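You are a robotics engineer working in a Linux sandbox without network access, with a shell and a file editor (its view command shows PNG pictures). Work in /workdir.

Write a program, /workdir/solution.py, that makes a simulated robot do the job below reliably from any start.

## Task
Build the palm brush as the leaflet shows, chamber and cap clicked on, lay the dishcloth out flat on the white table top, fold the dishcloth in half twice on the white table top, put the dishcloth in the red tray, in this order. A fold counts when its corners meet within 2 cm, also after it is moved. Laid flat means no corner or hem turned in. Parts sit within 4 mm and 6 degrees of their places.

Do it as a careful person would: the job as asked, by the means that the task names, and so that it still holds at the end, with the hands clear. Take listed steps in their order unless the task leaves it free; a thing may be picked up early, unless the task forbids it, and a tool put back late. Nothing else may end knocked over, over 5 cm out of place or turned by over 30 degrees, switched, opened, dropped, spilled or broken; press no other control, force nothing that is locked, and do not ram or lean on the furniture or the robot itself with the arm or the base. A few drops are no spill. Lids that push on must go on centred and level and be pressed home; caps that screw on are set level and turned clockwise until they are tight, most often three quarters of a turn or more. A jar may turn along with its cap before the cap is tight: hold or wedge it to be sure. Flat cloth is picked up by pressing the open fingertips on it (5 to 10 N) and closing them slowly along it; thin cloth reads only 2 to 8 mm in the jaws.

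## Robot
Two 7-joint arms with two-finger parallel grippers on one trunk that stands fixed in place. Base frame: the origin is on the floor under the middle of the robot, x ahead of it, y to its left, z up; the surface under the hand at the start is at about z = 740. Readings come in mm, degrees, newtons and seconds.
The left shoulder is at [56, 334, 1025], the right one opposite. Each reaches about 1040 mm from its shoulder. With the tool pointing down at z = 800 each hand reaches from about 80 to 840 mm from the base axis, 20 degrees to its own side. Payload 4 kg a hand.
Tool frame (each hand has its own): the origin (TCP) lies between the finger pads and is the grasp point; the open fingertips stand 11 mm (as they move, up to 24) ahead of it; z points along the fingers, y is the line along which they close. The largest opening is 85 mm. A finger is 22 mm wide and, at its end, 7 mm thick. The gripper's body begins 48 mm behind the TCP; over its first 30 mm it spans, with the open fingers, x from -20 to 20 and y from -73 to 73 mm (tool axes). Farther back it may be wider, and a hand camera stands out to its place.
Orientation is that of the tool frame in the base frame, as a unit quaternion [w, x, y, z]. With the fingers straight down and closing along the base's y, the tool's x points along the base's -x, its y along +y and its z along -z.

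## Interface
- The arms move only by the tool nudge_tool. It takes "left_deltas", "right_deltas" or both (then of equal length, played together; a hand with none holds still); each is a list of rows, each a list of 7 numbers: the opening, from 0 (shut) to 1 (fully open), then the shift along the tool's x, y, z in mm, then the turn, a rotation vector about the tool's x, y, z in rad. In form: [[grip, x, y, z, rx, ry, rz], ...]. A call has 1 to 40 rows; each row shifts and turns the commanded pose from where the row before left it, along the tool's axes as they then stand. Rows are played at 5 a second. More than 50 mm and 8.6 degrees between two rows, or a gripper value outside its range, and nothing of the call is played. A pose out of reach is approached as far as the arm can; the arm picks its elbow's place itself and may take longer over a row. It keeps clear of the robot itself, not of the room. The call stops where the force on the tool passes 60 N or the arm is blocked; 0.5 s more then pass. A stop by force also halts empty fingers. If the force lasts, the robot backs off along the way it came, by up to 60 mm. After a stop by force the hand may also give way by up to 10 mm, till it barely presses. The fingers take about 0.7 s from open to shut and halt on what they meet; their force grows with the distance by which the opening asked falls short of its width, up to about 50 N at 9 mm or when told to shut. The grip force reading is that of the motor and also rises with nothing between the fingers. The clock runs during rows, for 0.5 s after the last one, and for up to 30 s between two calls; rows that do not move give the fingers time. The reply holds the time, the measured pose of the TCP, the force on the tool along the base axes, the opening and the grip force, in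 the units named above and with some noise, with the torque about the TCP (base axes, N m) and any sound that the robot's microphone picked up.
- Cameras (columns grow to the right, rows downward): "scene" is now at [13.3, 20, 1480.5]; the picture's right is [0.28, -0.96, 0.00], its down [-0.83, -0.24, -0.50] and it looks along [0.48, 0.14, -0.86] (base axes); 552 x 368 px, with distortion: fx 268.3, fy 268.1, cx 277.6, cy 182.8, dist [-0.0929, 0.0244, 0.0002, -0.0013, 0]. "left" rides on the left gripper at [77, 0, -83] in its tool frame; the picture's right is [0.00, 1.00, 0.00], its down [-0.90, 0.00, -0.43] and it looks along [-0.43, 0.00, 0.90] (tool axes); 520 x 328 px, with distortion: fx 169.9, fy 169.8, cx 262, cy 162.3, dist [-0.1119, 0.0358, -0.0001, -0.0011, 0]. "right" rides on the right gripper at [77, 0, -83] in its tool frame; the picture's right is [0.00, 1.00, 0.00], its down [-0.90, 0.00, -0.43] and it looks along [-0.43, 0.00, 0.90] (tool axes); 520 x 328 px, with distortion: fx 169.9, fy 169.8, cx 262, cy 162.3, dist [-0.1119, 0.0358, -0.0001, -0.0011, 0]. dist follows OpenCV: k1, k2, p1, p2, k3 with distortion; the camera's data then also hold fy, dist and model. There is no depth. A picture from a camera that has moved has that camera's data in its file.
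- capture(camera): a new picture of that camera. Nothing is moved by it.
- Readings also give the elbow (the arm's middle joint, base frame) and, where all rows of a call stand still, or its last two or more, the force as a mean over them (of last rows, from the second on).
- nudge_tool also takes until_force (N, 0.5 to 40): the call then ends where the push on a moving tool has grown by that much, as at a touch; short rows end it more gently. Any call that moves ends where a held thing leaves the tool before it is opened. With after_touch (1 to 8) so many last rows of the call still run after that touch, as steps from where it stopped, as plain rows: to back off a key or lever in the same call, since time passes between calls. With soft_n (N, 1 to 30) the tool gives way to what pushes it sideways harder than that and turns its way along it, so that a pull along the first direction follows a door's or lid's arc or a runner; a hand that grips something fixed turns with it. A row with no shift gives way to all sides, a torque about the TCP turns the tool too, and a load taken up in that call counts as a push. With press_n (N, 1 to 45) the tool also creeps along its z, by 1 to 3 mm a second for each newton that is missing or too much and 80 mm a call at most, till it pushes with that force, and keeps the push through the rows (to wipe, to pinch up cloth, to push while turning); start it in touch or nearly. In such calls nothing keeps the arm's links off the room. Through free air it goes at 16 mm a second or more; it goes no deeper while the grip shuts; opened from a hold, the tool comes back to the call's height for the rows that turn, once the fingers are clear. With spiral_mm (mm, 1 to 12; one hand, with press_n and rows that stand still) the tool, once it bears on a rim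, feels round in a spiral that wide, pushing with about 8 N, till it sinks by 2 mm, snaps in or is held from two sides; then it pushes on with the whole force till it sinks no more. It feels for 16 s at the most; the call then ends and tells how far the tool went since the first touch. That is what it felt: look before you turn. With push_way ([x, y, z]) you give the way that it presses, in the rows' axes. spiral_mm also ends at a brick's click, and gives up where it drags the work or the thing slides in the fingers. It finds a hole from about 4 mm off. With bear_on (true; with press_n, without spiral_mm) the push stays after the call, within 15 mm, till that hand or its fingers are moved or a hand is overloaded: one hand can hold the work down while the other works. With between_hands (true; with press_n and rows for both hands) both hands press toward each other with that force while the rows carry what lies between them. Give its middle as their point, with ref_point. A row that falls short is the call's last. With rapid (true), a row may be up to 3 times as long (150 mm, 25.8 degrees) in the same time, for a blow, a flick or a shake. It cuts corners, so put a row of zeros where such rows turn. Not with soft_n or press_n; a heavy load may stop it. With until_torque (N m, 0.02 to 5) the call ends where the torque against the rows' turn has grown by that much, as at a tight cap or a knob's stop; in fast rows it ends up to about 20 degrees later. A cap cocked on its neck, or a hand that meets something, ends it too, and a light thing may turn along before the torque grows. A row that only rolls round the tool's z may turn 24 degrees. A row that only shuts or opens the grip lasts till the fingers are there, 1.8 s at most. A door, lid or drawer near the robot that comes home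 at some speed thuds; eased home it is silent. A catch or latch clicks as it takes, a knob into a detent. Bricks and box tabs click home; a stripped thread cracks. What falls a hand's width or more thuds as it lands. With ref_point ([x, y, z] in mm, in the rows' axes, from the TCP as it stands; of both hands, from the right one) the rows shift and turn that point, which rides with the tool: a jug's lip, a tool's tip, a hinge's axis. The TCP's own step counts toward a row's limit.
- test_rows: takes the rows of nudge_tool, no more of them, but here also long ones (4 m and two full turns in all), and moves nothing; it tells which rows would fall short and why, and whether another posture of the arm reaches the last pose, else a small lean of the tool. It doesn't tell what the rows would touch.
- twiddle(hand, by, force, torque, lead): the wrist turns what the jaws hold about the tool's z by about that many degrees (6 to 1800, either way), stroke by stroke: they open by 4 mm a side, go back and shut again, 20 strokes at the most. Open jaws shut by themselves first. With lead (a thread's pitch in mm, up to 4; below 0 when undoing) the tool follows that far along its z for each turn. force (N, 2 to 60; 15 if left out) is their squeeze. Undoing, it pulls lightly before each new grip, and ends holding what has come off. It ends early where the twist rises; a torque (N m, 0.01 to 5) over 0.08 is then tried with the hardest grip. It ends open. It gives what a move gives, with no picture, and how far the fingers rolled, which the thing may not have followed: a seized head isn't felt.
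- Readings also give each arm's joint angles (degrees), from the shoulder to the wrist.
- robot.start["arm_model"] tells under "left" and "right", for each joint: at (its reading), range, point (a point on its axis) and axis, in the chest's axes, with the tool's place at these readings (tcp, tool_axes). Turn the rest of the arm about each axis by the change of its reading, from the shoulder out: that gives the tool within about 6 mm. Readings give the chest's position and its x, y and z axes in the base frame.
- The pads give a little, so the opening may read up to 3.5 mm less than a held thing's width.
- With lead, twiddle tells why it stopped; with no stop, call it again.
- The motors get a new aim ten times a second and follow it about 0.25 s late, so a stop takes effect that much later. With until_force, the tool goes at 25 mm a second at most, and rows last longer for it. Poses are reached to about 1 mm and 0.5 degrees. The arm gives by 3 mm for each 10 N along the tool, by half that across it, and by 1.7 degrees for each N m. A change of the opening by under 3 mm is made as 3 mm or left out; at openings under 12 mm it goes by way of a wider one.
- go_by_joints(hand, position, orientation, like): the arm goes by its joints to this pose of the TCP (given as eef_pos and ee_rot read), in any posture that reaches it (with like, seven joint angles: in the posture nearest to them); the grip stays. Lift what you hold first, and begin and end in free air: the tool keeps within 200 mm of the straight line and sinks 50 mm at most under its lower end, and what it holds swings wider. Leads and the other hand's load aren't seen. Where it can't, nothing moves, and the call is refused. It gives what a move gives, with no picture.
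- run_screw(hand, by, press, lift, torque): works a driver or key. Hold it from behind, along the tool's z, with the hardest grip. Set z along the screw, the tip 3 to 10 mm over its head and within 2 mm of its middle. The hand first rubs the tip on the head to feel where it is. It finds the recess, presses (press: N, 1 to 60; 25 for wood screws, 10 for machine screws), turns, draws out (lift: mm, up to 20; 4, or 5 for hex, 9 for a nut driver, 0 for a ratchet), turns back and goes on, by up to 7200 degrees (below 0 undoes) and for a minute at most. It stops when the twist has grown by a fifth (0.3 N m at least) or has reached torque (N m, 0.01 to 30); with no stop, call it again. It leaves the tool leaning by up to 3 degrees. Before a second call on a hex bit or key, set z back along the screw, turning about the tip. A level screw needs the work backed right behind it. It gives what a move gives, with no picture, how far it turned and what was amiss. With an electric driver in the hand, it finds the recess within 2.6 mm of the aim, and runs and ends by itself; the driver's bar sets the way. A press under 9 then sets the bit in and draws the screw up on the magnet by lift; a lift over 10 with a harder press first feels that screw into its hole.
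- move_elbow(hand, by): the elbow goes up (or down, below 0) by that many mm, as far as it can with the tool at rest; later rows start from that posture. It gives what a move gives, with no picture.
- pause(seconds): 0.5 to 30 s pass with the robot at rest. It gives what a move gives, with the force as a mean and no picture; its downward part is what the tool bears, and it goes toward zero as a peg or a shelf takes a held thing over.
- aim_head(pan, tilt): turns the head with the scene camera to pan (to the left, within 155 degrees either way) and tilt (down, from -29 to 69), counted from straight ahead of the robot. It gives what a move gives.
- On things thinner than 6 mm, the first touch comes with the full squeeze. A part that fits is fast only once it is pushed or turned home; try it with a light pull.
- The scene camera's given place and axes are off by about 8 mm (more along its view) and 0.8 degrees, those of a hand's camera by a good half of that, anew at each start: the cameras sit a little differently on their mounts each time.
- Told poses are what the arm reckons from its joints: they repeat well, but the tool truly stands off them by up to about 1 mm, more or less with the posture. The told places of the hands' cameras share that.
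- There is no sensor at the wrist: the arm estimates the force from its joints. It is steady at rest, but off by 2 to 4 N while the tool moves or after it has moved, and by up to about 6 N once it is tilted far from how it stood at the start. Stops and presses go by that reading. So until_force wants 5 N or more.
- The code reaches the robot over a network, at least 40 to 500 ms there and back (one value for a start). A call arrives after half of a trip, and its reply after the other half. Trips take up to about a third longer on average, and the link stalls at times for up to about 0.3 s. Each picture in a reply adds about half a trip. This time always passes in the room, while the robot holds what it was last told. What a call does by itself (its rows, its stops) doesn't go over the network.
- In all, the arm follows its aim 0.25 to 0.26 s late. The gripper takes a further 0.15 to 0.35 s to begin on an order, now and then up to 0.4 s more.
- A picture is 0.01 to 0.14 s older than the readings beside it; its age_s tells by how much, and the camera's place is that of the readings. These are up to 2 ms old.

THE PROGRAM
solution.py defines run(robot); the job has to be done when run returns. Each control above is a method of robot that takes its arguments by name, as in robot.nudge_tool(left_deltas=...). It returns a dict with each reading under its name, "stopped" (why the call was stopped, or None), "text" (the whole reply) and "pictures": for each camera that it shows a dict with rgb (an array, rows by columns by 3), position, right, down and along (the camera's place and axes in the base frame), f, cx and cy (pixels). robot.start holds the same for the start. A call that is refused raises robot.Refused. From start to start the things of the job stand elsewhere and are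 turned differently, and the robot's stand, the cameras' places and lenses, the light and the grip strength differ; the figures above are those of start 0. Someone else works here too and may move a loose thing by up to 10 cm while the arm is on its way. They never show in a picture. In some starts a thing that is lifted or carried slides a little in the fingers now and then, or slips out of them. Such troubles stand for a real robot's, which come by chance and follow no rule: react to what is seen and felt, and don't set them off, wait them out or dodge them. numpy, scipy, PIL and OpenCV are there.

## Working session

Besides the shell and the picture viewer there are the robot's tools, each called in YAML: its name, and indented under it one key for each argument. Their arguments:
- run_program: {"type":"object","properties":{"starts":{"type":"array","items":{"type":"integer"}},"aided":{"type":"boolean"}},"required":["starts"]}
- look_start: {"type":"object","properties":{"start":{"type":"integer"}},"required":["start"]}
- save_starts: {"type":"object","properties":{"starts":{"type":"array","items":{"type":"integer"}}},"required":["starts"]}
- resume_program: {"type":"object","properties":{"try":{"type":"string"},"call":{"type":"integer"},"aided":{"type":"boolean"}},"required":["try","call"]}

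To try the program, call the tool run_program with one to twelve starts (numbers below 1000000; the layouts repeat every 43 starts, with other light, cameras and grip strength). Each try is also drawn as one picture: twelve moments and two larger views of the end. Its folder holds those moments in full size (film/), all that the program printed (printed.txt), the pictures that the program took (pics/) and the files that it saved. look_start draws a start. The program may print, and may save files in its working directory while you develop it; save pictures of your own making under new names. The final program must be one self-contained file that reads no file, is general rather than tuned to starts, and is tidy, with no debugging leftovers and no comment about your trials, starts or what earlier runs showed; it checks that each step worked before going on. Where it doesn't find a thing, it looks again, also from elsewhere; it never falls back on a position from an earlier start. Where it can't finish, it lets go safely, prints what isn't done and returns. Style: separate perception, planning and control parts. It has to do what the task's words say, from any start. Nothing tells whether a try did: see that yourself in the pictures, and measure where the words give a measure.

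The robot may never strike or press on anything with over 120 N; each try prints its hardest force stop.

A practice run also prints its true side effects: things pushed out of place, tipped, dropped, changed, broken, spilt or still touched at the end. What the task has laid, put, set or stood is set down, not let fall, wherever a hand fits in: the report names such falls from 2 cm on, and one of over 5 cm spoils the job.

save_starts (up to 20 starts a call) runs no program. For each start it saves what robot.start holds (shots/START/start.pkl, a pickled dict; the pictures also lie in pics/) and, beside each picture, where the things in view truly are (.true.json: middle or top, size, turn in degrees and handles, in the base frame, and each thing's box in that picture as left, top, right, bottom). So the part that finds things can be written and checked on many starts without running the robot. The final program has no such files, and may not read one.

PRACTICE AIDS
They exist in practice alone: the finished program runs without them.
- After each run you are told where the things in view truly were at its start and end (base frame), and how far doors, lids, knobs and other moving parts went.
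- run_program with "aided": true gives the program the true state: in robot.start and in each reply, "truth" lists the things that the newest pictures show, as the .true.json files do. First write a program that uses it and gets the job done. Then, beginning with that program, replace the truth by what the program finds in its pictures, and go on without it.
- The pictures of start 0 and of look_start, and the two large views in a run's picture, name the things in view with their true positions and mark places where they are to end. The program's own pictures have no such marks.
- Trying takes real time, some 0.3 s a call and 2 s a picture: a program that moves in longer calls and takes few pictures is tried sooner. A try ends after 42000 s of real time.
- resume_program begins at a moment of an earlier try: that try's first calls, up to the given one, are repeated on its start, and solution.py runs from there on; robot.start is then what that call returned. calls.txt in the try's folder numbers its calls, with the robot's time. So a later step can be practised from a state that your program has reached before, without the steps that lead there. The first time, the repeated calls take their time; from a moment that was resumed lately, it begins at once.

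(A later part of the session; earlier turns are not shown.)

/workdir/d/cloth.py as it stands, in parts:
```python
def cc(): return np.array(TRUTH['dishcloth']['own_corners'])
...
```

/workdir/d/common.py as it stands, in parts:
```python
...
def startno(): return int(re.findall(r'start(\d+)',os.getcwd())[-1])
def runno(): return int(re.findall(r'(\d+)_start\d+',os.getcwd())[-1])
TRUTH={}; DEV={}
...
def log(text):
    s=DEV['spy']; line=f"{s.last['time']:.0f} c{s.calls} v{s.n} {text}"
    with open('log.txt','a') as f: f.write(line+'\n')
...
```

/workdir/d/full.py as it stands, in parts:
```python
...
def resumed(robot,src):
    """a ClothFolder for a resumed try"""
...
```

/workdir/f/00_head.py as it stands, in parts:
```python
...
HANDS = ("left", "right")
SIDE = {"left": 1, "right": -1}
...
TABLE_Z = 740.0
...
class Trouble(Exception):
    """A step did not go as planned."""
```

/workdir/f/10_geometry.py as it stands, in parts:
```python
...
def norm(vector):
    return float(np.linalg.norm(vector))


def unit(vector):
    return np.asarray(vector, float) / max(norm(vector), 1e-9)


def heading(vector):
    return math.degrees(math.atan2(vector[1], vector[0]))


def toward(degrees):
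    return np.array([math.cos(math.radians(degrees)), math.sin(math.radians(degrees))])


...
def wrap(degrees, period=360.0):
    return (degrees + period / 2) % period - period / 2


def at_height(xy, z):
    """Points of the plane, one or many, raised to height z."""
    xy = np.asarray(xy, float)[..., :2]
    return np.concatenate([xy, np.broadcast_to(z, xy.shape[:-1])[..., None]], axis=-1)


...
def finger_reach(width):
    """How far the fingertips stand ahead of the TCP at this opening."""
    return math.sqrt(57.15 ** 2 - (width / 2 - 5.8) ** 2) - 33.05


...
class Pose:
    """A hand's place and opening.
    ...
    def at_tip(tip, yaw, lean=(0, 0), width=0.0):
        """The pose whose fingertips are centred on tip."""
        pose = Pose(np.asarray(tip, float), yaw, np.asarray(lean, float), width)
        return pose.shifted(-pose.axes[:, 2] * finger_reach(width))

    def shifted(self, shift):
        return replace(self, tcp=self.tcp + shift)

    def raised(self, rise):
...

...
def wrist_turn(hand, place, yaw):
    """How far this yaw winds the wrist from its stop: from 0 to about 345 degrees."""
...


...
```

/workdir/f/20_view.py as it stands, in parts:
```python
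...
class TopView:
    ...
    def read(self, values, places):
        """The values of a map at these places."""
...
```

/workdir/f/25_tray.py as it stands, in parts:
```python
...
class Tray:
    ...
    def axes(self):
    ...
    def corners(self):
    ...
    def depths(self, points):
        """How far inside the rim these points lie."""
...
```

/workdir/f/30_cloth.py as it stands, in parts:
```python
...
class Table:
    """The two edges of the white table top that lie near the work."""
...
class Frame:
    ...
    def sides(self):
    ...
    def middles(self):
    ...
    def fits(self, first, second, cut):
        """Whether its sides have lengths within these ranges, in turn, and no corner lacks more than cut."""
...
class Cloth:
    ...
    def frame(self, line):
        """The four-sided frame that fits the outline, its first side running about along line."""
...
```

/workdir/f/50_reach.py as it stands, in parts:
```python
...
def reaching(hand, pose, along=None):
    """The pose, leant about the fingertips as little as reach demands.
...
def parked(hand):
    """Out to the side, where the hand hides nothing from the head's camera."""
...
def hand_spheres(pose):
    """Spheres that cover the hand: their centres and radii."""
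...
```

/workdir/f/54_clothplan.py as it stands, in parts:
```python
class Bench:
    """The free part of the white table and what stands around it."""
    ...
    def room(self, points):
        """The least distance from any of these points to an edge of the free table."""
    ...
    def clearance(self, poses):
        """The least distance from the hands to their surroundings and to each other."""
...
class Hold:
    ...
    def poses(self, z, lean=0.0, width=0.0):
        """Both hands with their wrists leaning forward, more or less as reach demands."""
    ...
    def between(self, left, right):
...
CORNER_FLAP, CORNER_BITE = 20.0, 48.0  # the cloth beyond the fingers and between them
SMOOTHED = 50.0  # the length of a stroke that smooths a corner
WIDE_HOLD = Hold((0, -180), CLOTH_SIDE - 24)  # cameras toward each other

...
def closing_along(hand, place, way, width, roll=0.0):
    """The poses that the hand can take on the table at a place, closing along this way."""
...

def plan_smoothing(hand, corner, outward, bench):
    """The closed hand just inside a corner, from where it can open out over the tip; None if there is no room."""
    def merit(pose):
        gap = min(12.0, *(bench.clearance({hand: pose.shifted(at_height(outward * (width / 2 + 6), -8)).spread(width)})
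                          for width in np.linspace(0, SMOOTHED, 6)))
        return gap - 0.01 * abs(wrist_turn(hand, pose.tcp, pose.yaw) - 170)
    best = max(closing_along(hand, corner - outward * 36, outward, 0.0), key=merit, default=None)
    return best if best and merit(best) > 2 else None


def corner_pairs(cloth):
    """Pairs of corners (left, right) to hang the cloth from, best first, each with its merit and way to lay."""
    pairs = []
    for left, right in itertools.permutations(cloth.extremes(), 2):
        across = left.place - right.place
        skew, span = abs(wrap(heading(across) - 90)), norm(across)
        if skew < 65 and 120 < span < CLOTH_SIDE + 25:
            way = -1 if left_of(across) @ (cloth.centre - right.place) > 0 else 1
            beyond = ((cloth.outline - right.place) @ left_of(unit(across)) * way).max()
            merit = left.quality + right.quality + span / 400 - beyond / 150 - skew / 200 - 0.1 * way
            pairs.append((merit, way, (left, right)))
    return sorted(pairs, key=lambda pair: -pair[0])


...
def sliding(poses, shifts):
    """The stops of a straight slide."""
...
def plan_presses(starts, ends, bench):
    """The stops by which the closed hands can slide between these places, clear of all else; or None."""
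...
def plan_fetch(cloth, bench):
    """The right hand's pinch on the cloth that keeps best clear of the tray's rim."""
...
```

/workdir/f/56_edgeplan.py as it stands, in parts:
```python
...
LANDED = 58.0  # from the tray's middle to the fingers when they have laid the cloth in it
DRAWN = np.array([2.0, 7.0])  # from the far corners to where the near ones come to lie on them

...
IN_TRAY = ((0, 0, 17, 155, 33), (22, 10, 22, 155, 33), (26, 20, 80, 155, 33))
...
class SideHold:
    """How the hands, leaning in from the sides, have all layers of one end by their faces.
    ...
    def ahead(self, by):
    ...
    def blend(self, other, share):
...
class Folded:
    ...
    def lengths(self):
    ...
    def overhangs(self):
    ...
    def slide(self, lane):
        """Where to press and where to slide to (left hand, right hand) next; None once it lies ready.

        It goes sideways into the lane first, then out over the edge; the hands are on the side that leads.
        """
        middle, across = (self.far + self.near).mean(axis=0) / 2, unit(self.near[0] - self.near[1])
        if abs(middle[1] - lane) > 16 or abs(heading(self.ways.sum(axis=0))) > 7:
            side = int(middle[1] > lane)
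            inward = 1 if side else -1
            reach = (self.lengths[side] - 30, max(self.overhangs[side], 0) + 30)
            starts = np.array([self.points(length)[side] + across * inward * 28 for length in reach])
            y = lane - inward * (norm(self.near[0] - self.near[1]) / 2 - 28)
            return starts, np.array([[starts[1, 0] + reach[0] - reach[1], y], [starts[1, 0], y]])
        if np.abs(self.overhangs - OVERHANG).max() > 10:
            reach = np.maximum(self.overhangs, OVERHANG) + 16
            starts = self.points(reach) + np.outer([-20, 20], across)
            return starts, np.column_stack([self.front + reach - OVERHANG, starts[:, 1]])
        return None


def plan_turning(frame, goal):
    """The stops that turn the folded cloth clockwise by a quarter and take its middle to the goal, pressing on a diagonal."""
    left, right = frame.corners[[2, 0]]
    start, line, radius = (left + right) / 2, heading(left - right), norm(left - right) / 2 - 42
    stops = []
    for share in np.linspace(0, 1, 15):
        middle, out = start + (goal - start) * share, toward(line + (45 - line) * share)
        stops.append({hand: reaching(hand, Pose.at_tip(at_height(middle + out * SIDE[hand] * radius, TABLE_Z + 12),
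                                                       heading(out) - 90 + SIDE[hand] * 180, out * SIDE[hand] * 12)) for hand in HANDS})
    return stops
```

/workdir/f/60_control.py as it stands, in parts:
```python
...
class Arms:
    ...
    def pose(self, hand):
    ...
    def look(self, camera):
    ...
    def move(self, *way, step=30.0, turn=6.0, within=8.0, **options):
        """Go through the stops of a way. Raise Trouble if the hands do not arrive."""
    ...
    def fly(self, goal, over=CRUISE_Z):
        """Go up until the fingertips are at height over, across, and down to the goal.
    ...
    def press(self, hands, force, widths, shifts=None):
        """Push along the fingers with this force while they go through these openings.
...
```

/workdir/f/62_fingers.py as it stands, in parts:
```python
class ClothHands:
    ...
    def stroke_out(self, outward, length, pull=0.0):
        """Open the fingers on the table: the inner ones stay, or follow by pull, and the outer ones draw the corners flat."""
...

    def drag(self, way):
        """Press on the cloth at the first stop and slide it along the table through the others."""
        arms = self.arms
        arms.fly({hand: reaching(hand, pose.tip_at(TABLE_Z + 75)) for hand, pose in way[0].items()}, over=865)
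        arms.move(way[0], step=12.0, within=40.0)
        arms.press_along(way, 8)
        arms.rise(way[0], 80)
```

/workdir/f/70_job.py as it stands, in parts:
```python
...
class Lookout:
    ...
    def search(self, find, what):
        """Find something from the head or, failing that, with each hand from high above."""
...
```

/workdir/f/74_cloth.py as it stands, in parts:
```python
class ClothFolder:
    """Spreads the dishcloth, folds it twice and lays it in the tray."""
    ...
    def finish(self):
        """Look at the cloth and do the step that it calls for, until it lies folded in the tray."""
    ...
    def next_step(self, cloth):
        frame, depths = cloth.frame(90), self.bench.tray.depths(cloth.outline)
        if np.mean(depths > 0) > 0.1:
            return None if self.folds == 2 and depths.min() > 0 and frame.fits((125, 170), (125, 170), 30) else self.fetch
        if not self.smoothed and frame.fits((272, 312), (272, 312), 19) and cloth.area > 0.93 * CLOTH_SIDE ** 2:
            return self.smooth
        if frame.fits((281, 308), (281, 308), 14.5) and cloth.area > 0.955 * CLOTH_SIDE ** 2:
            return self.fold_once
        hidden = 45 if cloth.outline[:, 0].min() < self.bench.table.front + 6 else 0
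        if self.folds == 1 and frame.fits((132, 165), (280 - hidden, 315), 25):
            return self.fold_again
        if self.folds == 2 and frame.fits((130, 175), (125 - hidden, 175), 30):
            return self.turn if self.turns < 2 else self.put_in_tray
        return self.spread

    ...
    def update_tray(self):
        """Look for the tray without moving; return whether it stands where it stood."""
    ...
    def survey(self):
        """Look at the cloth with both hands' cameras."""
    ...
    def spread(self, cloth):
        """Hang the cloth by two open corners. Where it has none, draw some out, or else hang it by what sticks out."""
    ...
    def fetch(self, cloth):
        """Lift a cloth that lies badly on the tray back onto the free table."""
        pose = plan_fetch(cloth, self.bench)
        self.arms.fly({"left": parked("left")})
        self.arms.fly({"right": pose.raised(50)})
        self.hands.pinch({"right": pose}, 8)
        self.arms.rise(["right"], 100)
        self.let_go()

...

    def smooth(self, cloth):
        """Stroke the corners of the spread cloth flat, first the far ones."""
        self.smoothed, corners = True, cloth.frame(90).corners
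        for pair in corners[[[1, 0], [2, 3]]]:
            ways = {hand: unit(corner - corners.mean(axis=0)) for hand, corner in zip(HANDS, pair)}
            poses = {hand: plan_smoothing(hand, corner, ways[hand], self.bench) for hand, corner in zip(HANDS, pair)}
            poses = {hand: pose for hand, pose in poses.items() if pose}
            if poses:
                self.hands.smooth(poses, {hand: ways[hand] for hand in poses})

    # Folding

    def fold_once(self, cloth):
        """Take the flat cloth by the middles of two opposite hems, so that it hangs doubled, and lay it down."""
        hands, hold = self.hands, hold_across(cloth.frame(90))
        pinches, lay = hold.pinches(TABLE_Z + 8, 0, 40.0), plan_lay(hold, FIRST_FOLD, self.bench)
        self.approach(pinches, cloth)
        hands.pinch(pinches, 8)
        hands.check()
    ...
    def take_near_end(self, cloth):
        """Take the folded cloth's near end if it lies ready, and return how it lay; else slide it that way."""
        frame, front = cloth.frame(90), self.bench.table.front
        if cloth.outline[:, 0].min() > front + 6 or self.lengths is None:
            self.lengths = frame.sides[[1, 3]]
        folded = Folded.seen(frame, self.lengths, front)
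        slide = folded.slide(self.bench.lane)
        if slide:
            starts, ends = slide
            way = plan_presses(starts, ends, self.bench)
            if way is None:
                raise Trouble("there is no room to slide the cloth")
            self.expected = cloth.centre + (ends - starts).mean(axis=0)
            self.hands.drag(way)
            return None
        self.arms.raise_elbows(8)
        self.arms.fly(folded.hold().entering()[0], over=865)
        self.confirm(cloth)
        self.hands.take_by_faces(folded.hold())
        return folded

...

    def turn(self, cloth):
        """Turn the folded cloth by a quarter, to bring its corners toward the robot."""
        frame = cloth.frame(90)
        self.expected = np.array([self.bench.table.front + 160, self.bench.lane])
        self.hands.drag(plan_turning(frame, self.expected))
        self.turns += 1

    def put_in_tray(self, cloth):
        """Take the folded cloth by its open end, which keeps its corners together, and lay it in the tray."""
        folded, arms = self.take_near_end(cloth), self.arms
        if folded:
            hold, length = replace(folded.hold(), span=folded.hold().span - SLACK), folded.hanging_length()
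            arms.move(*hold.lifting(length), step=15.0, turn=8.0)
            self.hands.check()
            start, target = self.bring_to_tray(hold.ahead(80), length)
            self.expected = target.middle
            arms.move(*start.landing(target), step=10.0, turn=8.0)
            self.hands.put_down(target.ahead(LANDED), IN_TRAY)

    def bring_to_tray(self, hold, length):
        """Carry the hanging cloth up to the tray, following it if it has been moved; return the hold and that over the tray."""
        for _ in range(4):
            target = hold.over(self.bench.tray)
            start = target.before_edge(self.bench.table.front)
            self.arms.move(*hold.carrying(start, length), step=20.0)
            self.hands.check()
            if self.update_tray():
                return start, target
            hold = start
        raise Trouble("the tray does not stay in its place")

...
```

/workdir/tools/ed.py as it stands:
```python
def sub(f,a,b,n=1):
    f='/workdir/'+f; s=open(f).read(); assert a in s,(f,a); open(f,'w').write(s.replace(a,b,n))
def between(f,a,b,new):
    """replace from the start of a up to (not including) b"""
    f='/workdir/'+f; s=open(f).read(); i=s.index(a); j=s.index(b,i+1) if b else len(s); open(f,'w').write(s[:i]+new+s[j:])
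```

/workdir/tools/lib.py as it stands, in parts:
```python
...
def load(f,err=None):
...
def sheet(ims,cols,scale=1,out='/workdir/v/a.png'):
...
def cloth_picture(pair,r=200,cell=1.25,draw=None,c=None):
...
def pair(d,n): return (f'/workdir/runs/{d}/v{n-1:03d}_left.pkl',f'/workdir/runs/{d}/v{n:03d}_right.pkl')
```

View /workdir/v/a.png

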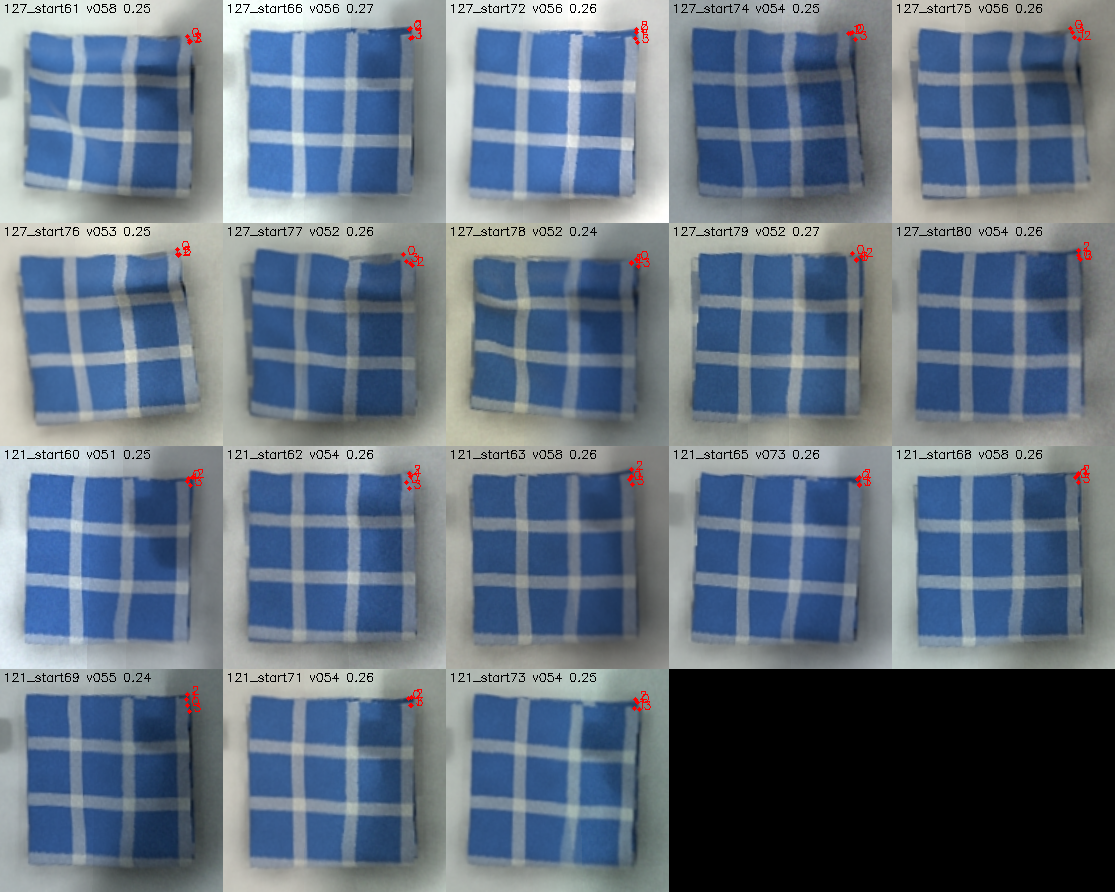

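```bash
cd /workdir && for d in runs/127_start* runs/121_start*; do echo -n "${d##*/} "; python - $d <<'P'
import sys,re,pickle
d=sys.argv[1]; L=open(d+'/log.txt').read().split('\n')
try: b=pickle.load(open(d+'/bench.pkl','rb'))
except: print(); sys.exit()
i=[k for k,l in enumerate(L) if 'faces' in l]
if not i: print(); sys.exit()
i=i[0]; s=[l for l in L[:i] if 'SEEN' in l]
j=[k for k,l in enumerate(L) if k>i and 'SEEN' in l][0]
print(round(b['table']['front']), re.search(r'a0.\d+ (\S+)',s[-2])[1], L[i].split('faces')[1], '|', ' '.join(l.split(' ',2)[1]+l.split(' ',3)[3][:42] for l in L[i+1:j] if 'by joints' not in l)[:150])
P
done; git log --oneline 2>/dev/null | head -3; ls runs/121_start63 | head -20 | tr '\n' ' '; grep -n "" runs/127_start75/calls.txt | sed -n 226,236p | cut -c1-200
```

```text
127_start61 211 [150,301,146,301]  w2.5 f43 w2.5 f44 like 0.98 over [25. 25.] pulled [0. 0.] | 
127_start66 260 [147,303,145,302]  w2.3 f31 w2.3 f43 like 0.98 over [26. 23.] pulled [-1.  1.] | 
127_start72 209 [141,304,146,299]  w2.4 f48 w2.4 f48 like 0.96 over [24. 20.] pulled [-5.  4.] | 
127_start74 211 [146,302,148,299]  w2.3 f50 w2.3 f31 like 0.97 over [23. 24.] pulled [0. 1.] | 
127_start75 260 [145,300,148,302]  w2.4 f36 w2.4 f44 like 0.97 over [24. 27.] pulled [-2.  0.] | 
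127_start76 261 [143,302,144,302]  w2.5 f38 w2.5 f38 like 0.97 over [25. 26.] pulled [-1.  0.] | 
127_start77 210 [146,302,147,300]  w2.8 f30 w2.4 f38 like 0.99 over [26. 25.] pulled [0. 0.] | 
127_start78 261 [145,302,148,295]  w2.3 f42 w2.3 f42 like 0.97 over [25. 23.] pulled [-2.  0.] | 
127_start79 211 [143,307,148,299]  w2.8 f33 w2.4 f35 like 0.96 over [25. 25.] pulled [-1.  1.] | 
127_start80 260 [146,302,148,301]  w2.4 f41 w2.4 f49 like 0.97 over [24. 20.] pulled [-2.  0.] | 
121_start60 309 [146,303,144,301]  w2.4 f42 w2.4 f42 like 0.97 over [25. 22.] pulled [-2.  1.] | 
121_start61 
121_start62 210 [149,303,147,297]  w2.4 f46 w2.4 f46 like 0.98 over [22. 21.] pulled [-5.  2.] | c236  ! ['left hand out of reach, approached a
121_start63 210 [148,297,144,293]  w2.4 f31 w2.4 f43 like 0.98 over [24. 18.] pulled [-3.  0.] | c252  ! ['left hand out of reach, approached a
121_start65 210 [143,280,146,278]  w2.3 f32 w2.3 f40 like 0.95 over [15. 21.] pulled [0. 0.] | c334  ! ['left hand out of reach, approached a
121_start66 
121_start68 210 [148,304,145,301]  w2.5 f38 w2.5 f32 like 0.97 over [23. 23.] pulled [-4.  2.] | c261  ! ['left hand out of reach, approached a
121_start69 261 [147,302,146,294]  w2.5 f42 w2.5 f42 like 0.97 over [23. 19.] pulled [-1.  1.] | c247  ! ['left hand out of reach, approached a
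121_start71 210 [147,302,146,302]  w2.3 f41 w2.3 f28 like 0.96 over [24. 25.] pulled [0. 0.] | c237  ! ['left hand out of reach, approached a
121_start73 209 [149,305,149,301]  w2.3 f36 w2.3 f37 like 0.97 over [25. 24.] pulled [0. 1.] | c234  ! ['left hand out of reach, approached a
bench.pkl calls.txt film film.png log.txt pics printed.txt solution.py v001_scene.pkl v002_left.pkl v003_left.pkl v004_left.pkl v005_left.pkl v006_scene.pkl v007_scene.pkl v008_right.pkl v009_right.pkl v010_right.pkl v011_right.pkl v012_scene.pkl 226:226 466.7 s capture
227:227 473.2 s nudge_tool
228:228 474.7 s nudge_tool
229:229 476.5 s nudge_tool
230:230 477.6 s nudge_tool
231:231 481.1 s nudge_tool
232:232 483.2 s nudge_tool
233:233 488.9 s nudge_tool
234:234 490.1 s nudge_tool
235:235 499.6 s go_by_joints
236:236 504.2 s nudge_tool
```

```bash
cd /workdir; for s in 66 72 79 80 78; do echo $s $(grep "put_in_tray" runs/127_start$s/log.txt | tail -1 | cut -d' ' -f2); done; cat f/25_tray.py | head -40; python - <<'P'
import sys; sys.path.insert(0,'tools')
from lib import *
tray=Tray(np.array([400.,0]),0.0) if len(Tray.__dataclass_fields__)==2 else None
print(Tray.__dataclass_fields__.keys())
b=Bench(Table(260,-540),tray,np.array([650.,300]))
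def fine(pose):
    c,r=hand_spheres(pose); half=pose.width/2; tip=finger_reach(pose.width)
    ex=[]
    for s in(-1,1):
        a=np.array([0,s*(half+15),tip-45,14]); e=np.array([0,s*(48+.26*half),-52,16])
        ex+=[a+(e-a)*k for k in(.33,.66)]
    ex=np.array(ex); c=np.vstack([c,pose.tcp+ex[:,:3]@pose.axes.T]); r=np.r_[r,ex[:,3]]
    o=c[:,None]-b.columns; o[...,2]=np.maximum(o[...,2],0)
    return (np.linalg.norm(o,axis=-1).min(1)-r).min()
for dy in(0,-12):
  for h,roll,lean in((17,155,33),(17,155,45),(26,160,45),(32,160,45),(32,165,52),(40,165,52),(40,170,57)):
    H=SideHold(np.array([400.+58,dy]),90.,98.)
    print(dy,h,roll,lean,[round(fine(H.ahead(a).poses(h+u,roll,lean,w,k)['left'])) for a,k,u,w in((0,0,0,0),(0,0,0,24),(22,10,5,24),(0,25,5,24))])
P
```

```text
66 c273
72 c277
79 c258
80 c253
78 c260
@dataclass(frozen=True)
class Tray:
    centre: np.ndarray
    yaw: float  # of its longer sides

    @property
    def axes(self):
        return np.array([toward(self.yaw), toward(self.yaw + 90)])

    @property
    def corners(self):
        signs = np.array([[1, 1], [-1, 1], [-1, -1], [1, -1]])
        return self.centre + signs * np.array(TRAY_SIZE) / 2 @ self.axes

    def depths(self, points):
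        """How far inside the rim these points lie."""
        return np.mean(TRAY_SIZE) / 2 - np.abs((points - self.centre) @ self.axes.T).max(axis=1)

    def rim(self):
        """Points along the outside of the rim, and the way out at each."""
        points, outward = [], []
        for a, b in zip(self.corners, np.roll(self.corners, -1, axis=0)):
            points += list(np.linspace(a, b, 21)[2:-2])
            outward += [-left_of(unit(b - a))] * 17
        return at_height(points, TRAY_RIM_Z), at_height(outward, 0.0)


def find_tray(*views):
    """The tray as roughly as its red patch tells, or None."""
    tops = [TopView(view, TRAY_RIM_Z - 6, (150, -450), (800, 500), 3.0) for view in views]
    top, red = tops[0], np.any([(top.red > 0.6) & (top.blue > -0.3) & top.seen for top in tops], axis=0)
    for patch in top.patches(red):
        centre, size, angle = cv2.minAreaRect(cv2.findNonZero(patch.astype(np.uint8)))
        if all(abs(side * top.cell - np.mean(TRAY_SIZE)) < 30 for side in size):
            return Tray(top.place(centre), 90 - angle)
    return None


def fit_tray(views, rough, calibrate=False):
    """Fit the tray's rim to pictures of one camera and, if asked, that camera's mount error.
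dict_keys(['centre', 'yaw'])
0 17 155 33 [8, 10, 11, 3]
0 17 155 45 [-2, -1, 2, -1]
0 26 160 45 [6, 8, 11, 6]
0 32 160 45 [12, 13, 16, 11]
0 32 165 52 [5, 7, 12, 9]
0 40 165 52 [13, 15, 19, 16]
0 40 170 57 [8, 10, 16, 14]
-12 17 155 33 [10, 14, 13, 11]
-12 17 155 45 [-2, 0, 4, 3]
-12 26 160 45 [6, 9, 12, 11]
-12 32 160 45 [12, 15, 16, 17]
-12 32 165 52 [4, 7, 11, 12]
-12 40 165 52 [11, 14, 19, 20]
-12 40 170 57 [6, 8, 14, 16]
```

```bash
cd /workdir && python - <<'P'
import sys; sys.path.insert(0,'tools')
from ed import *
sub('f/56_edgeplan.py','DRAWN = np.array([2.0, 7.0])','DRAWN = np.array([5.0, 7.0])')
P
cat > d/v.py <<'E'
SRC='127'; FOLDS=2; TURNS=2
VAR={128:'B',129:'B',130:'B',131:'C',132:'C',133:'C'}.get(runno(),'A')
if VAR=='B': IN_TRAY=((0,0,30,160,45),(22,10,33,160,45),(26,20,85,160,45))
if VAR=='C': IN_TRAY=((0,0,38,168,52),(0,34,38,168,52),(0,40,85,168,48))
if VAR!='A':
    def _landing(self,target):
        return [self.poses(70,100,48),self.blend(target,0.3).poses(64,125,45),target.poses(56,145,45),
                target.ahead(38).poses(IN_TRAY[0][2]+14,155,IN_TRAY[0][4]),target.ahead(LANDED).poses(*IN_TRAY[0][2:])]
    SideHold.landing=_landing
def state(tag): DEV['arms'].look('right'); log('state '+tag)
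def iron(F,inset=40,length=44):
    cloth=F.survey(); c=cloth.frame(90).corners; way=unit(c[1]-c.mean(0)); A=F.arms
    def merit(p): return min(12.0,*(F.bench.clearance({'left':p.shifted(at_height(way*w/2,0)).spread(w)}) for w in np.linspace(0,length,6)))-0.01*abs(wrist_turn('left',p.tcp,p.yaw)-170)
    p=max(closing_along('left',c[1]-way*inset,way,0.0),key=merit); log(f"iron gap {merit(p):.0f} corner err {(c[1]-cc()[:,:2].mean(0)).round()}")
    p=p.raised(10); A.fly({'right':parked('right'),'left':p.raised(50)},over=865); A.move({'left':p},step=12.0,within=25.0)
    A.press({'left':p},8,[0]*3); F.hands.stroke_out({'left':way},length); F.survey(); log('state tray_ironed tray')
def experiment(F):
    log('variant '+VAR); F.finish(); iron(F)
E
cat d/ld.py | head -30; cat > d/t4.py <<'E'
def run(robot):
    F=resumed(robot,SRC); F.folds=FOLDS; F.turns=globals().get('TURNS',0)
    if FOLDS: F.lengths=np.array([[300.,300.],[150.,148.]][FOLDS-1])
    try: experiment(F) if 'experiment' in globals() else F.finish()
    except Done: log('stopped')
    except Trouble as t: log(f'trouble {t}')
E
sed -i "s/'tray' not in p\[3:5\]/'tray' not in p[3:6]/; s/'tray' in p\[3:5\]/'tray' in p[3:6]/" tools/pk
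./mk cloth full stat v tl t4; grep "put_in_tray" runs/127_start{66,72,79}/log.txt | cut -c1-200 | grep -o "start.. *\|a0.*"
```

```text
def state(tag,base):
    A=DEV['arms']; A.look('scene'); c=cc(); tr=np.array(TRUTH['red tray']['centre'][:2])
    R=np.array([base.forward,toward(base.line)]); e=(c[:,:2]-base.middle)@R.T
    sp=np.linalg.norm(c[:,None]-c,axis=-1).max()
    log(f" {tag} S{sp:.0f} "+' '.join(f"({a:.0f},{b:.0f},z{z-744:.0f})" for (a,b),z in zip(e,c[:,2]))+f" tray{(R@(tr-base.middle)).round().astype(int).tolist()} mid{(R@(np.array(TRUTH['dishcloth']['centre'][:2])-base.middle)).round().astype(int).tolist()}".replace(', ',','))
def at(base,s,h,roll,lean,width=0.,back=0.): return base.ahead(s).poses(h,roll,lean,width,back)
def hang_over(s,folded):
    A=s.arms; t=s.bench.tray; L=folded.hanging_length()
    base=SideHold(t.centre,90+wrap(t.yaw-90,90),folded.hold().span-SLACK)
    hold=replace(folded.hold(),span=base.span)
    A.move(*hold.lifting(L),step=15.0,turn=8.0)
    A.move(hold.ahead(80).blend(base.ahead(-75),0.5).poses(L+60,90,57),at(base,-75,L+50,90,50),step=20.0)
    pickle.dump((vars(base),L),open('land.pkl','wb')); log(f"hanging L {L:.0f} span {base.span:.0f} line {base.line:.0f}")
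    return base,L
def _put(s,cloth):
    folded=s.take_near_end(cloth)
    if folded:
        base,L=hang_over(s,folded); experiment(s,base,L); raise Done()
_put.__name__='put_in_tray'; ClothFolder.put_in_tray=_put
def run(robot):
    F=resumed(robot,SRC); F.folds=FOLDS; F.lengths=LENGTHS
    try:
        if HUNG:
            b,L=pickle.load(open(f'/workdir/runs/{HUNG}_start{startno()}/land.pkl','rb')); F.arms.asked_width={h:0. for h in HANDS}
            experiment(F,SideHold(**b),L)
        else: F.finish()
    except Done: log('stopped')
    except Trouble as t: log(f'trouble {t}')
start66
a0.25 [146,149,151,153] [5,2,7,3] put_in_tray
start66
a0.21 [144,123,149,129] [6,2,0,3] put_in_tray
start72
a0.25 [143,147,146,156] [5,1,3,2] put_in_tray
start72
a0.25 [144,149,146,157] [6,2,3,1] put_in_tray
start72
a0.21 [144,120,144,137] [5,1,0,0] put_in_tray
start79
a0.25 [146,146,161,155] [5,2,6,12] put_in_tray
start79
a0.21 [145,121,153,129] [4,2,1,0] put_in_tray
```

```bash
cd /workdir && python - <<'P'
s=open('d/v.py').read()
s=s.replace("log('variant '+VAR);","F.lengths=np.array({66:[149.,153],72:[149.,157],79:[146.,155]}[startno()]); log('variant '+VAR);")
open('d/v.py','w').write(s)
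P
./mk cloth full stat v tl t4; ls runs | tail -1
```

```text
127_start80
```

resume_program:
  try: "127_start79"
  call: 258
  aided: true

```text
start 79: the program ran to its end; ended at 608 s after 40 calls; force stops 0; side effects: none; picture: runs/128_start79/film.png
truly, at the start (base frame, mm): drip dish middle [550.0, -2.0, 756.0], turned -112.0 degrees; drain grid middle [558.0, 276.0, 748.0], turned 143.0 degrees; bristle head middle [702.0, -66.0, 758.0], turned -53.0 degrees; soap chamber middle [605.0, 177.0, 759.0], turned -60.0 degrees; push cap middle [722.0, 135.0, 750.0], turned -124.0 degrees; dishcloth middle [583.0, -299.0, 758.0], its own corners [[531.0, -246.0, 741.0], [541.0, -351.0, 741.0], [665.0, -371.0, 741.0], [682.0, -178.0, 741.0]], 39% lying open; white table top top [610.0, 150.0, 740.0], turned 90.0 degrees; set tray top [342.0, 11.0, 744.0], turned -92.0 degrees; sandal soap middle [455.0, 315.0, 749.0], turned -81.0 degrees; rose soap middle [370.0, 315.0, 749.0], turned -95.0 degrees; sampler box right back ear middle [511.0, 414.0, 741.0], turned to 0.0 degrees (shut 90.0, open 0.0); sampler box right side middle [422.0, 414.0, 741.0], turned to -0.0 degrees (shut 90.0, open 0.0); sampler box right lid wing middle [598.0, 425.0, 741.0], turned to 0.0 degrees (shut 90.0, open 0.0); red tray middle [342.0, 11.0, 754.0], turned -92.0 degrees; sampler box right front ear middle [332.0, 414.0, 741.0], turned to -0.0 degrees (shut 90.0, open 0.0); sampler box back wall middle [511.0, 520.0, 741.0], turned to -0.0 degrees (shut 90.0, open 0.0)
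truly, at the end (base frame, mm): drip dish middle [551.0, -2.0, 756.0], turned -112.0 degrees; drain grid middle [550.0, -2.0, 756.0], turned 115.0 degrees; bristle head middle [552.0, -2.0, 782.0], turned -131.0 degrees; soap chamber middle [552.0, -2.0, 812.0], turned -77.0 degrees; push cap middle [552.0, -2.0, 835.0], turned -141.0 degrees; dishcloth middle [369.0, 41.0, 748.0], its own corners [[442.0, 104.0, 751.0], [440.0, 110.0, 745.0], [442.0, 110.0, 749.0], [440.0, 106.0, 750.0]], 25% lying open; white table top top [610.0, 150.0, 740.0], turned 90.0 degrees; set tray top [344.0, 13.0, 744.0], turned -92.0 degrees; red tray middle [344.0, 13.0, 754.0], turned -92.0 degrees; rose soap middle [370.0, 315.0, 749.0], turned -95.0 degrees; sandal soap middle [455.0, 315.0, 749.0], turned -81.0 degrees; sampler box right front ear middle [332.0, 414.0, 741.0], turned to -0.0 degrees (shut 90.0, open 0.0); sampler box right side middle [422.0, 414.0, 741.0], turned to -0.0 degrees (shut 90.0, open 0.0); sampler box right back ear middle [511.0, 414.0, 741.0], turned to 0.0 degrees (shut 90.0, open 0.0); sampler box front wall middle [333.0, 520.0, 741.0], turned to -0.0 degrees (shut 90.0, open 0.0); sampler box right lid wing middle [598.0, 425.0, 741.0], turned to 0.0 degrees (shut 90.0, open 0.0)
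truly, parts that move: sampler box right back ear turns from 90 (shut) to 0 (open) degrees: 0 at the start, 0 to 0 on the way, 0 at the end; sampler box right side turns from 90 (shut) to 0 (open) degrees: -0 at the start, -0 to -0 on the way, -0 at the end; sampler box right lid wing turns from 90 (shut) to 0 (open) degrees: 0 at the start, 0 to 0 on the way, 0 at the end; sampler box right front ear turns from 90 (shut) to 0 (open) degrees: -0 at the start, -0 to -0 on the way, -0 at the end; sampler box back wall turns from 90 (shut) to 0 (open) degrees: -0 at the start, -0 to -0 on the way, -0 at the end; sampler box left side turns from 90 (shut) to 0 (open) degrees: -0 at the start, -0 to -0 on the way, -0 at the end; sampler box left front ear turns from 90 (shut) to 0 (open) degrees: -0 at the start, -0 to -0 on the way, -0 at the end; sampler box front wall turns from 90 (shut) to 0 (open) degrees: -0 at the start, -0 to -0 on the way, -0 at the end
```

```bash
cd /workdir; ls runs | tail -2; tools/lg 128; tools/pk 128
```

```text
127_start80
128_start79
== 128_start79
534 c1 v1 variant B
536 c4 v3 SEEN 0.27 top 19 SPREAD 15 c0(0,0,z-5) c3(6,3,z0) c2(3,9,z1) c1(7,6,z7) | a0.21 [144,122,152,131] [4,2,0,0] put_in_tray
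550 c13 v6   faces w4.0 f34 w4.4 f34 like 0.85 over [22. 23.] pulled [ 1. -2.]
560 c17 v8   tray n2 err [ 6. -4.] -0
569 c20 v10   landed S16 0(62,62,44) 3(52,67,44) 2(53,73,49) 1(52,72,47) w4.0 4.0
589 c29 v12 SEEN 0.27 top 24 SPREAD 15 c1(0,0,z5) c2(2,-2,z6) c3(-2,-9,z8) c0(0,-14,z9) | a0.25 [150,149,146,150] [11,1,3,2] None
591 c32 v14 iron gap 4 corner err [1. 1.]
607 c40 v16 state tray_ironed tray
128_start79
  put_in_ S15 H9 t19 3(-6,3,5) 2(-3,9,6) 1(-7,6,12)
  landed  S16 H15 t49 3(-10,6,0) 2(-9,12,5) 1(-10,11,3)
  None    S15 H14 t24 3(-2,5,-1) 2(2,12,-3) 1(0,14,-4)
  tray_ir S9 H6 t23 3(-2,2,-1) 2(0,6,-2) 1(-2,6,-6)
```

```bash
cd /workdir && python - <<'P'
import sys; sys.path.insert(0,'tools')
from lib import *
ims=[]
for n in (12,16):
    ims.append(cloth_picture(pair('128_start79',n),135,0.7,c=np.array([342.,11])))
    t=load(pair('128_start79',n)[1]).truth; print(t['dishcloth']['centre'],t['dishcloth']['own_corners'],t['red tray']['centre'])
sheet(ims,3)
P
sed -n 32,40p runs/128_start79/calls.txt | cut -c1-150; tail -9 runs/128_start79/calls.txt
```

```text
[352.0, 21.0, 748.0] [[421.0, 84.0, 749.0], [421.0, 98.0, 745.0], [423.0, 96.0, 746.0], [419.0, 89.0, 748.0]] [342.0, 11.0, 754.0]
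[369.0, 41.0, 748.0] [[442.0, 104.0, 751.0], [440.0, 110.0, 745.0], [442.0, 110.0, 749.0], [440.0, 106.0, 750.0]] [344.0, 13.0, 754.0]
32 67.5 s nudge_tool
33 68.5 s nudge_tool
34 69.8 s nudge_tool
35 72.8 s nudge_tool
36 73.0 s capture
37 74.8 s nudge_tool
38 76.7 s nudge_tool
39 77.7 s nudge_tool
40 80.9 s nudge_tool
290 591.7 s capture
291 595.7 s nudge_tool
292 597.5 s nudge_tool
293 598.8 s nudge_tool
294 602.2 s nudge_tool
295 603.6 s nudge_tool
296 607.3 s nudge_tool
297 607.6 s capture
298 608.0 s capture
```

View /workdir/v/a.png

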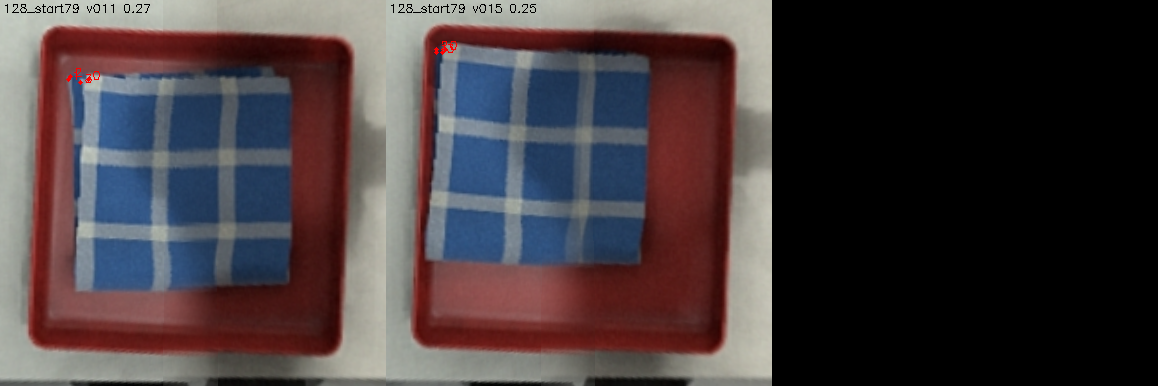

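```bash
cd /workdir && python - <<'P'
import sys; sys.path.insert(0,'tools')
from ed import *
between('f/54_clothplan.py','def plan_smoothing(','def corner_pairs(','''def plan_smoothing(hand, corner, outward, stroke, bench):
    """The closed hand just inside a corner, from where it can open out over the tip; None if there is no room."""
    def merit(pose):
        gap = min(12.0, *(bench.clearance({hand: pose.shifted(at_height(outward * (width / 2 + stroke.pull), -8)).spread(width)})
                          for width in np.linspace(0, stroke.length, 6)))
        return gap - 0.01 * abs(wrist_turn(hand, pose.tcp, pose.yaw) - 170)
    poses = closing_along(hand, corner - outward * stroke.inset, outward, 0.0, stroke.roll)
    best = max((pose.raised(stroke.height) for pose in poses), key=merit, default=None)
    return best if best and merit(best) > 2 else None


''')
sub('f/54_clothplan.py','SMOOTHED = 50.0  # the length of a stroke that smooths a corner\n','')
sub('f/54_clothplan.py','''@dataclass(frozen=True)
class Stroke:''','''@dataclass(frozen=True)
class Smoothing:
    """A stroke of one opening finger out over a corner, while the other finger pins the cloth."""

    inset: float  # from the corner to where it starts
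    length: float
    pull: float  # how far the pinning finger follows
    roll: float  # below 0, the stroking finger only skims the cloth
    height: float  # of the cloth above the table


ONE_LAYER, ALL_LAYERS = Smoothing(36, 50, 6, 0, 0), Smoothing(42, 40, 0, -2.5, 10)


@dataclass(frozen=True)
class Stroke:''')
between('f/62_fingers.py','    def smooth(self','    def drag(','''    def smooth(self, poses, outward, stroke):
        self.arms.fly({hand: pose.raised(40) for hand, pose in poses.items()}, over=865)
        self.arms.move(poses, step=12.0, within=25.0)
        self.arms.press(poses, 8, [0] * 3)
        self.stroke_out({hand: outward[hand] for hand in poses}, stroke.length, stroke.pull)

''')
between('f/74_cloth.py','    def smooth(self','    # Folding','''    def smooth(self, cloth):
        """Stroke the corners of the spread cloth flat, first the far ones."""
        self.smoothed, corners = True, cloth.frame(90).corners
        for pair in corners[[[1, 0], [2, 3]]]:
            self.smooth_corners(dict(zip(HANDS, pair)), corners.mean(axis=0), ONE_LAYER)

    def smooth_corners(self, corners, middle, stroke):
        ways = {hand: unit(corner - middle) for hand, corner in corners.items()}
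        poses = {hand: plan_smoothing(hand, corner, ways[hand], stroke, self.bench) for hand, corner in corners.items()}
        poses = {hand: pose for hand, pose in poses.items() if pose}
        if poses:
            self.hands.smooth(poses, ways, stroke)

''')
sub('f/74_cloth.py','''            return None if self.folds == 2 and depths.min() > 0 and frame.fits((125, 170), (125, 170), 30) else self.fetch
''','''            if self.folds == 2 and depths.min() > -4 and frame.fits((125, 175), (125, 175), 30):
                return None if self.smoothed else self.neaten
            return self.fetch
''')
sub('f/74_cloth.py','''            self.expected = target.middle
            arms.move(*start''','''            self.expected, self.smoothed = target.middle, False
            arms.move(*start''')
sub('f/74_cloth.py','''    def bring_to_tray(''','''    def neaten(self, cloth):
        """Stroke down the corners, which the grip has bent up."""
        self.smoothed, corners = True, cloth.frame(90).corners
        self.arms.fly({"right": parked("right")})
        self.smooth_corners({"left": corners[1]}, corners.mean(axis=0), ALL_LAYERS)

    def bring_to_tray(''')
sub('f/74_cloth.py','''        pose = plan_fetch(cloth, self.bench)
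''','''        if not self.update_tray():
            return
        pose = plan_fetch(cloth, self.bench)
''')
sub('f/74_cloth.py','''            way = plan_presses(starts, ends, self.bench)
            if way is None:
                raise Trouble("there is no room to slide the cloth")
            self.expected = cloth.centre + (ends - starts).mean(axis=0)
            self.hands.drag(way)
            return None
''','''            way = plan_presses(starts, ends, self.bench)
            if way:
                self.expected = cloth.centre + (ends - starts).mean(axis=0)
                self.hands.drag(way)
            else:
                self.square_up(frame, 0)
            return None
''')
between('f/74_cloth.py','    def turn(self','    def put_in_tray(','''    def turn(self, cloth):
        """Turn the folded cloth by a quarter, to bring its corners toward the robot."""
        self.square_up(cloth.frame(90), -90)
        self.turns += 1

    def square_up(self, frame, turn):
        self.expected = np.array([self.bench.table.front + 85 + frame.sides.max() / 2, self.bench.lane])
        self.hands.drag(plan_turning(frame, self.expected, turn))

''')
s=open('f/56_edgeplan.py').read()
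s=s[:s.index('def plan_turning(')]+'''def plan_turning(frame, goal, turn):
    """The stops that take the folded cloth's middle to the goal and set it square after a turn, pressing on a diagonal."""
    left, right = frame.corners[[2, 0]]
    start, line, radius = (left + right) / 2, heading(left - right), norm(left - right) / 2 - 42
    turn -= np.mean([wrap(heading(frame.middles[side] - frame.middles[side + 2]), 90) for side in (0, 1)])
    stops = []
    for share in np.linspace(0, 1, 15):
        middle, out = start + (goal - start) * share, toward(line + turn * share)
        stops.append({hand: reaching(hand, Pose.at_tip(at_height(middle + out * SIDE[hand] * radius, TABLE_Z + 12),
                                                       heading(out) - 90 + SIDE[hand] * 180, out * SIDE[hand] * 12)) for hand in HANDS})
    return stops
'''
open('f/56_edgeplan.py','w').write(s)
sub('f/56_edgeplan.py','''        if abs(middle[1] - lane) > 16 or abs(heading(self.ways.sum(axis=0))) > 7:
''','''        aside, askew = abs(middle[1] - lane), abs(heading(self.ways.sum(axis=0)))
        if aside > (16 if self.lengths.max() > 200 else 35) or askew > (7 if self.overhangs.max() < 0 else 14):
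''')
P
grep -n "def closing_along" -A10 f/54_clothplan.py | head -12; cat > d/v.py <<'E'
if startno()%2:
    IN_TRAY=((0,0,30,160,45),(22,10,33,160,45),(26,20,85,160,45))
    def _landing(self,target):
        return [self.poses(70,100,48),self.blend(target,0.3).poses(64,125,45),target.poses(56,145,45),
                target.ahead(38).poses(IN_TRAY[0][2]+14,155,IN_TRAY[0][4]),target.ahead(LANDED).poses(*IN_TRAY[0][2:])]
    SideHold.landing=_landing
DEV['max']=22
_fin=ClothFolder.finish
def _finish(F):
    _fin(F); A=F.arms; F.update_tray(); cloth=F.survey(); c=cloth.frame(90).corners; way=unit(c[1]-c.mean(0)); t=F.bench.tray
    corner=t.corners[np.argmax(t.corners@way)]; shift=(corner-way*11)-c[1]
    log(f"jog {shift.round()} mid {(np.array(TRUTH['dishcloth']['centre'][:2])-TRUTH['red tray']['centre'][:2]).round()}")
    p=closing_along('left',c[1]-way*48,way,0.0)[0].raised(10)
    A.fly({'right':parked('right')}); F.hands.drag(sliding({'left':p},[shift+way*4])); F.survey(); log('state tray_jogged tray')
ClothFolder.finish=_finish
E
sed -i "s/'None' in l or/'None' in l or 'neaten' in l or/; s/'None' not in l and/'None' not in l and 'neaten' not in l and/; s/if seen>8: break/if seen>10: break/" tools/pk; ./mk cloth full stat v tl; python - <<'P'
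import sys; sys.path.insert(0,'tools')
from lib import *
b=Bench(Table(260,-540),Tray(np.array([400.,0]),90.),np.array([650.,300]))
for d in (0,5,10,15):
    p=plan_smoothing('left',np.array([474.+d,74+d]),toward(45),ALL_LAYERS,b); print(p and (p.tip,p.yaw,p.lean,p.axes[:,1]))
P
```

```text
188:def closing_along(hand, place, way, width, roll=0.0):
189-    """The poses that the hand can take on the table at a place, closing along this way."""
190-    poses = []
191-    for yaw in (heading(way) + 90, heading(way) - 90):
192-        pose = Pose.at_tip(at_height(place, TABLE_Z + 8), unwound(hand, place, yaw), way * roll, width)
193-        if 8 < wrist_turn(hand, place, pose.yaw) < 335:
194-            with suppress(Trouble):
195-                poses.append(pitched(hand, pose))
196-    return poses
197-
198-
(array([444.3,  44.3, 758. ]), 135.0, array([-1.77, -1.77]), array([-0.71, -0.71, -0.04]))
(array([449.3,  49.3, 758. ]), 135.0, array([-1.77, -1.77]), array([-0.71, -0.71, -0.04]))
(array([454.3,  54.3, 758. ]), 135.0, array([-1.77, -1.77]), array([-0.71, -0.71, -0.04]))
None
```

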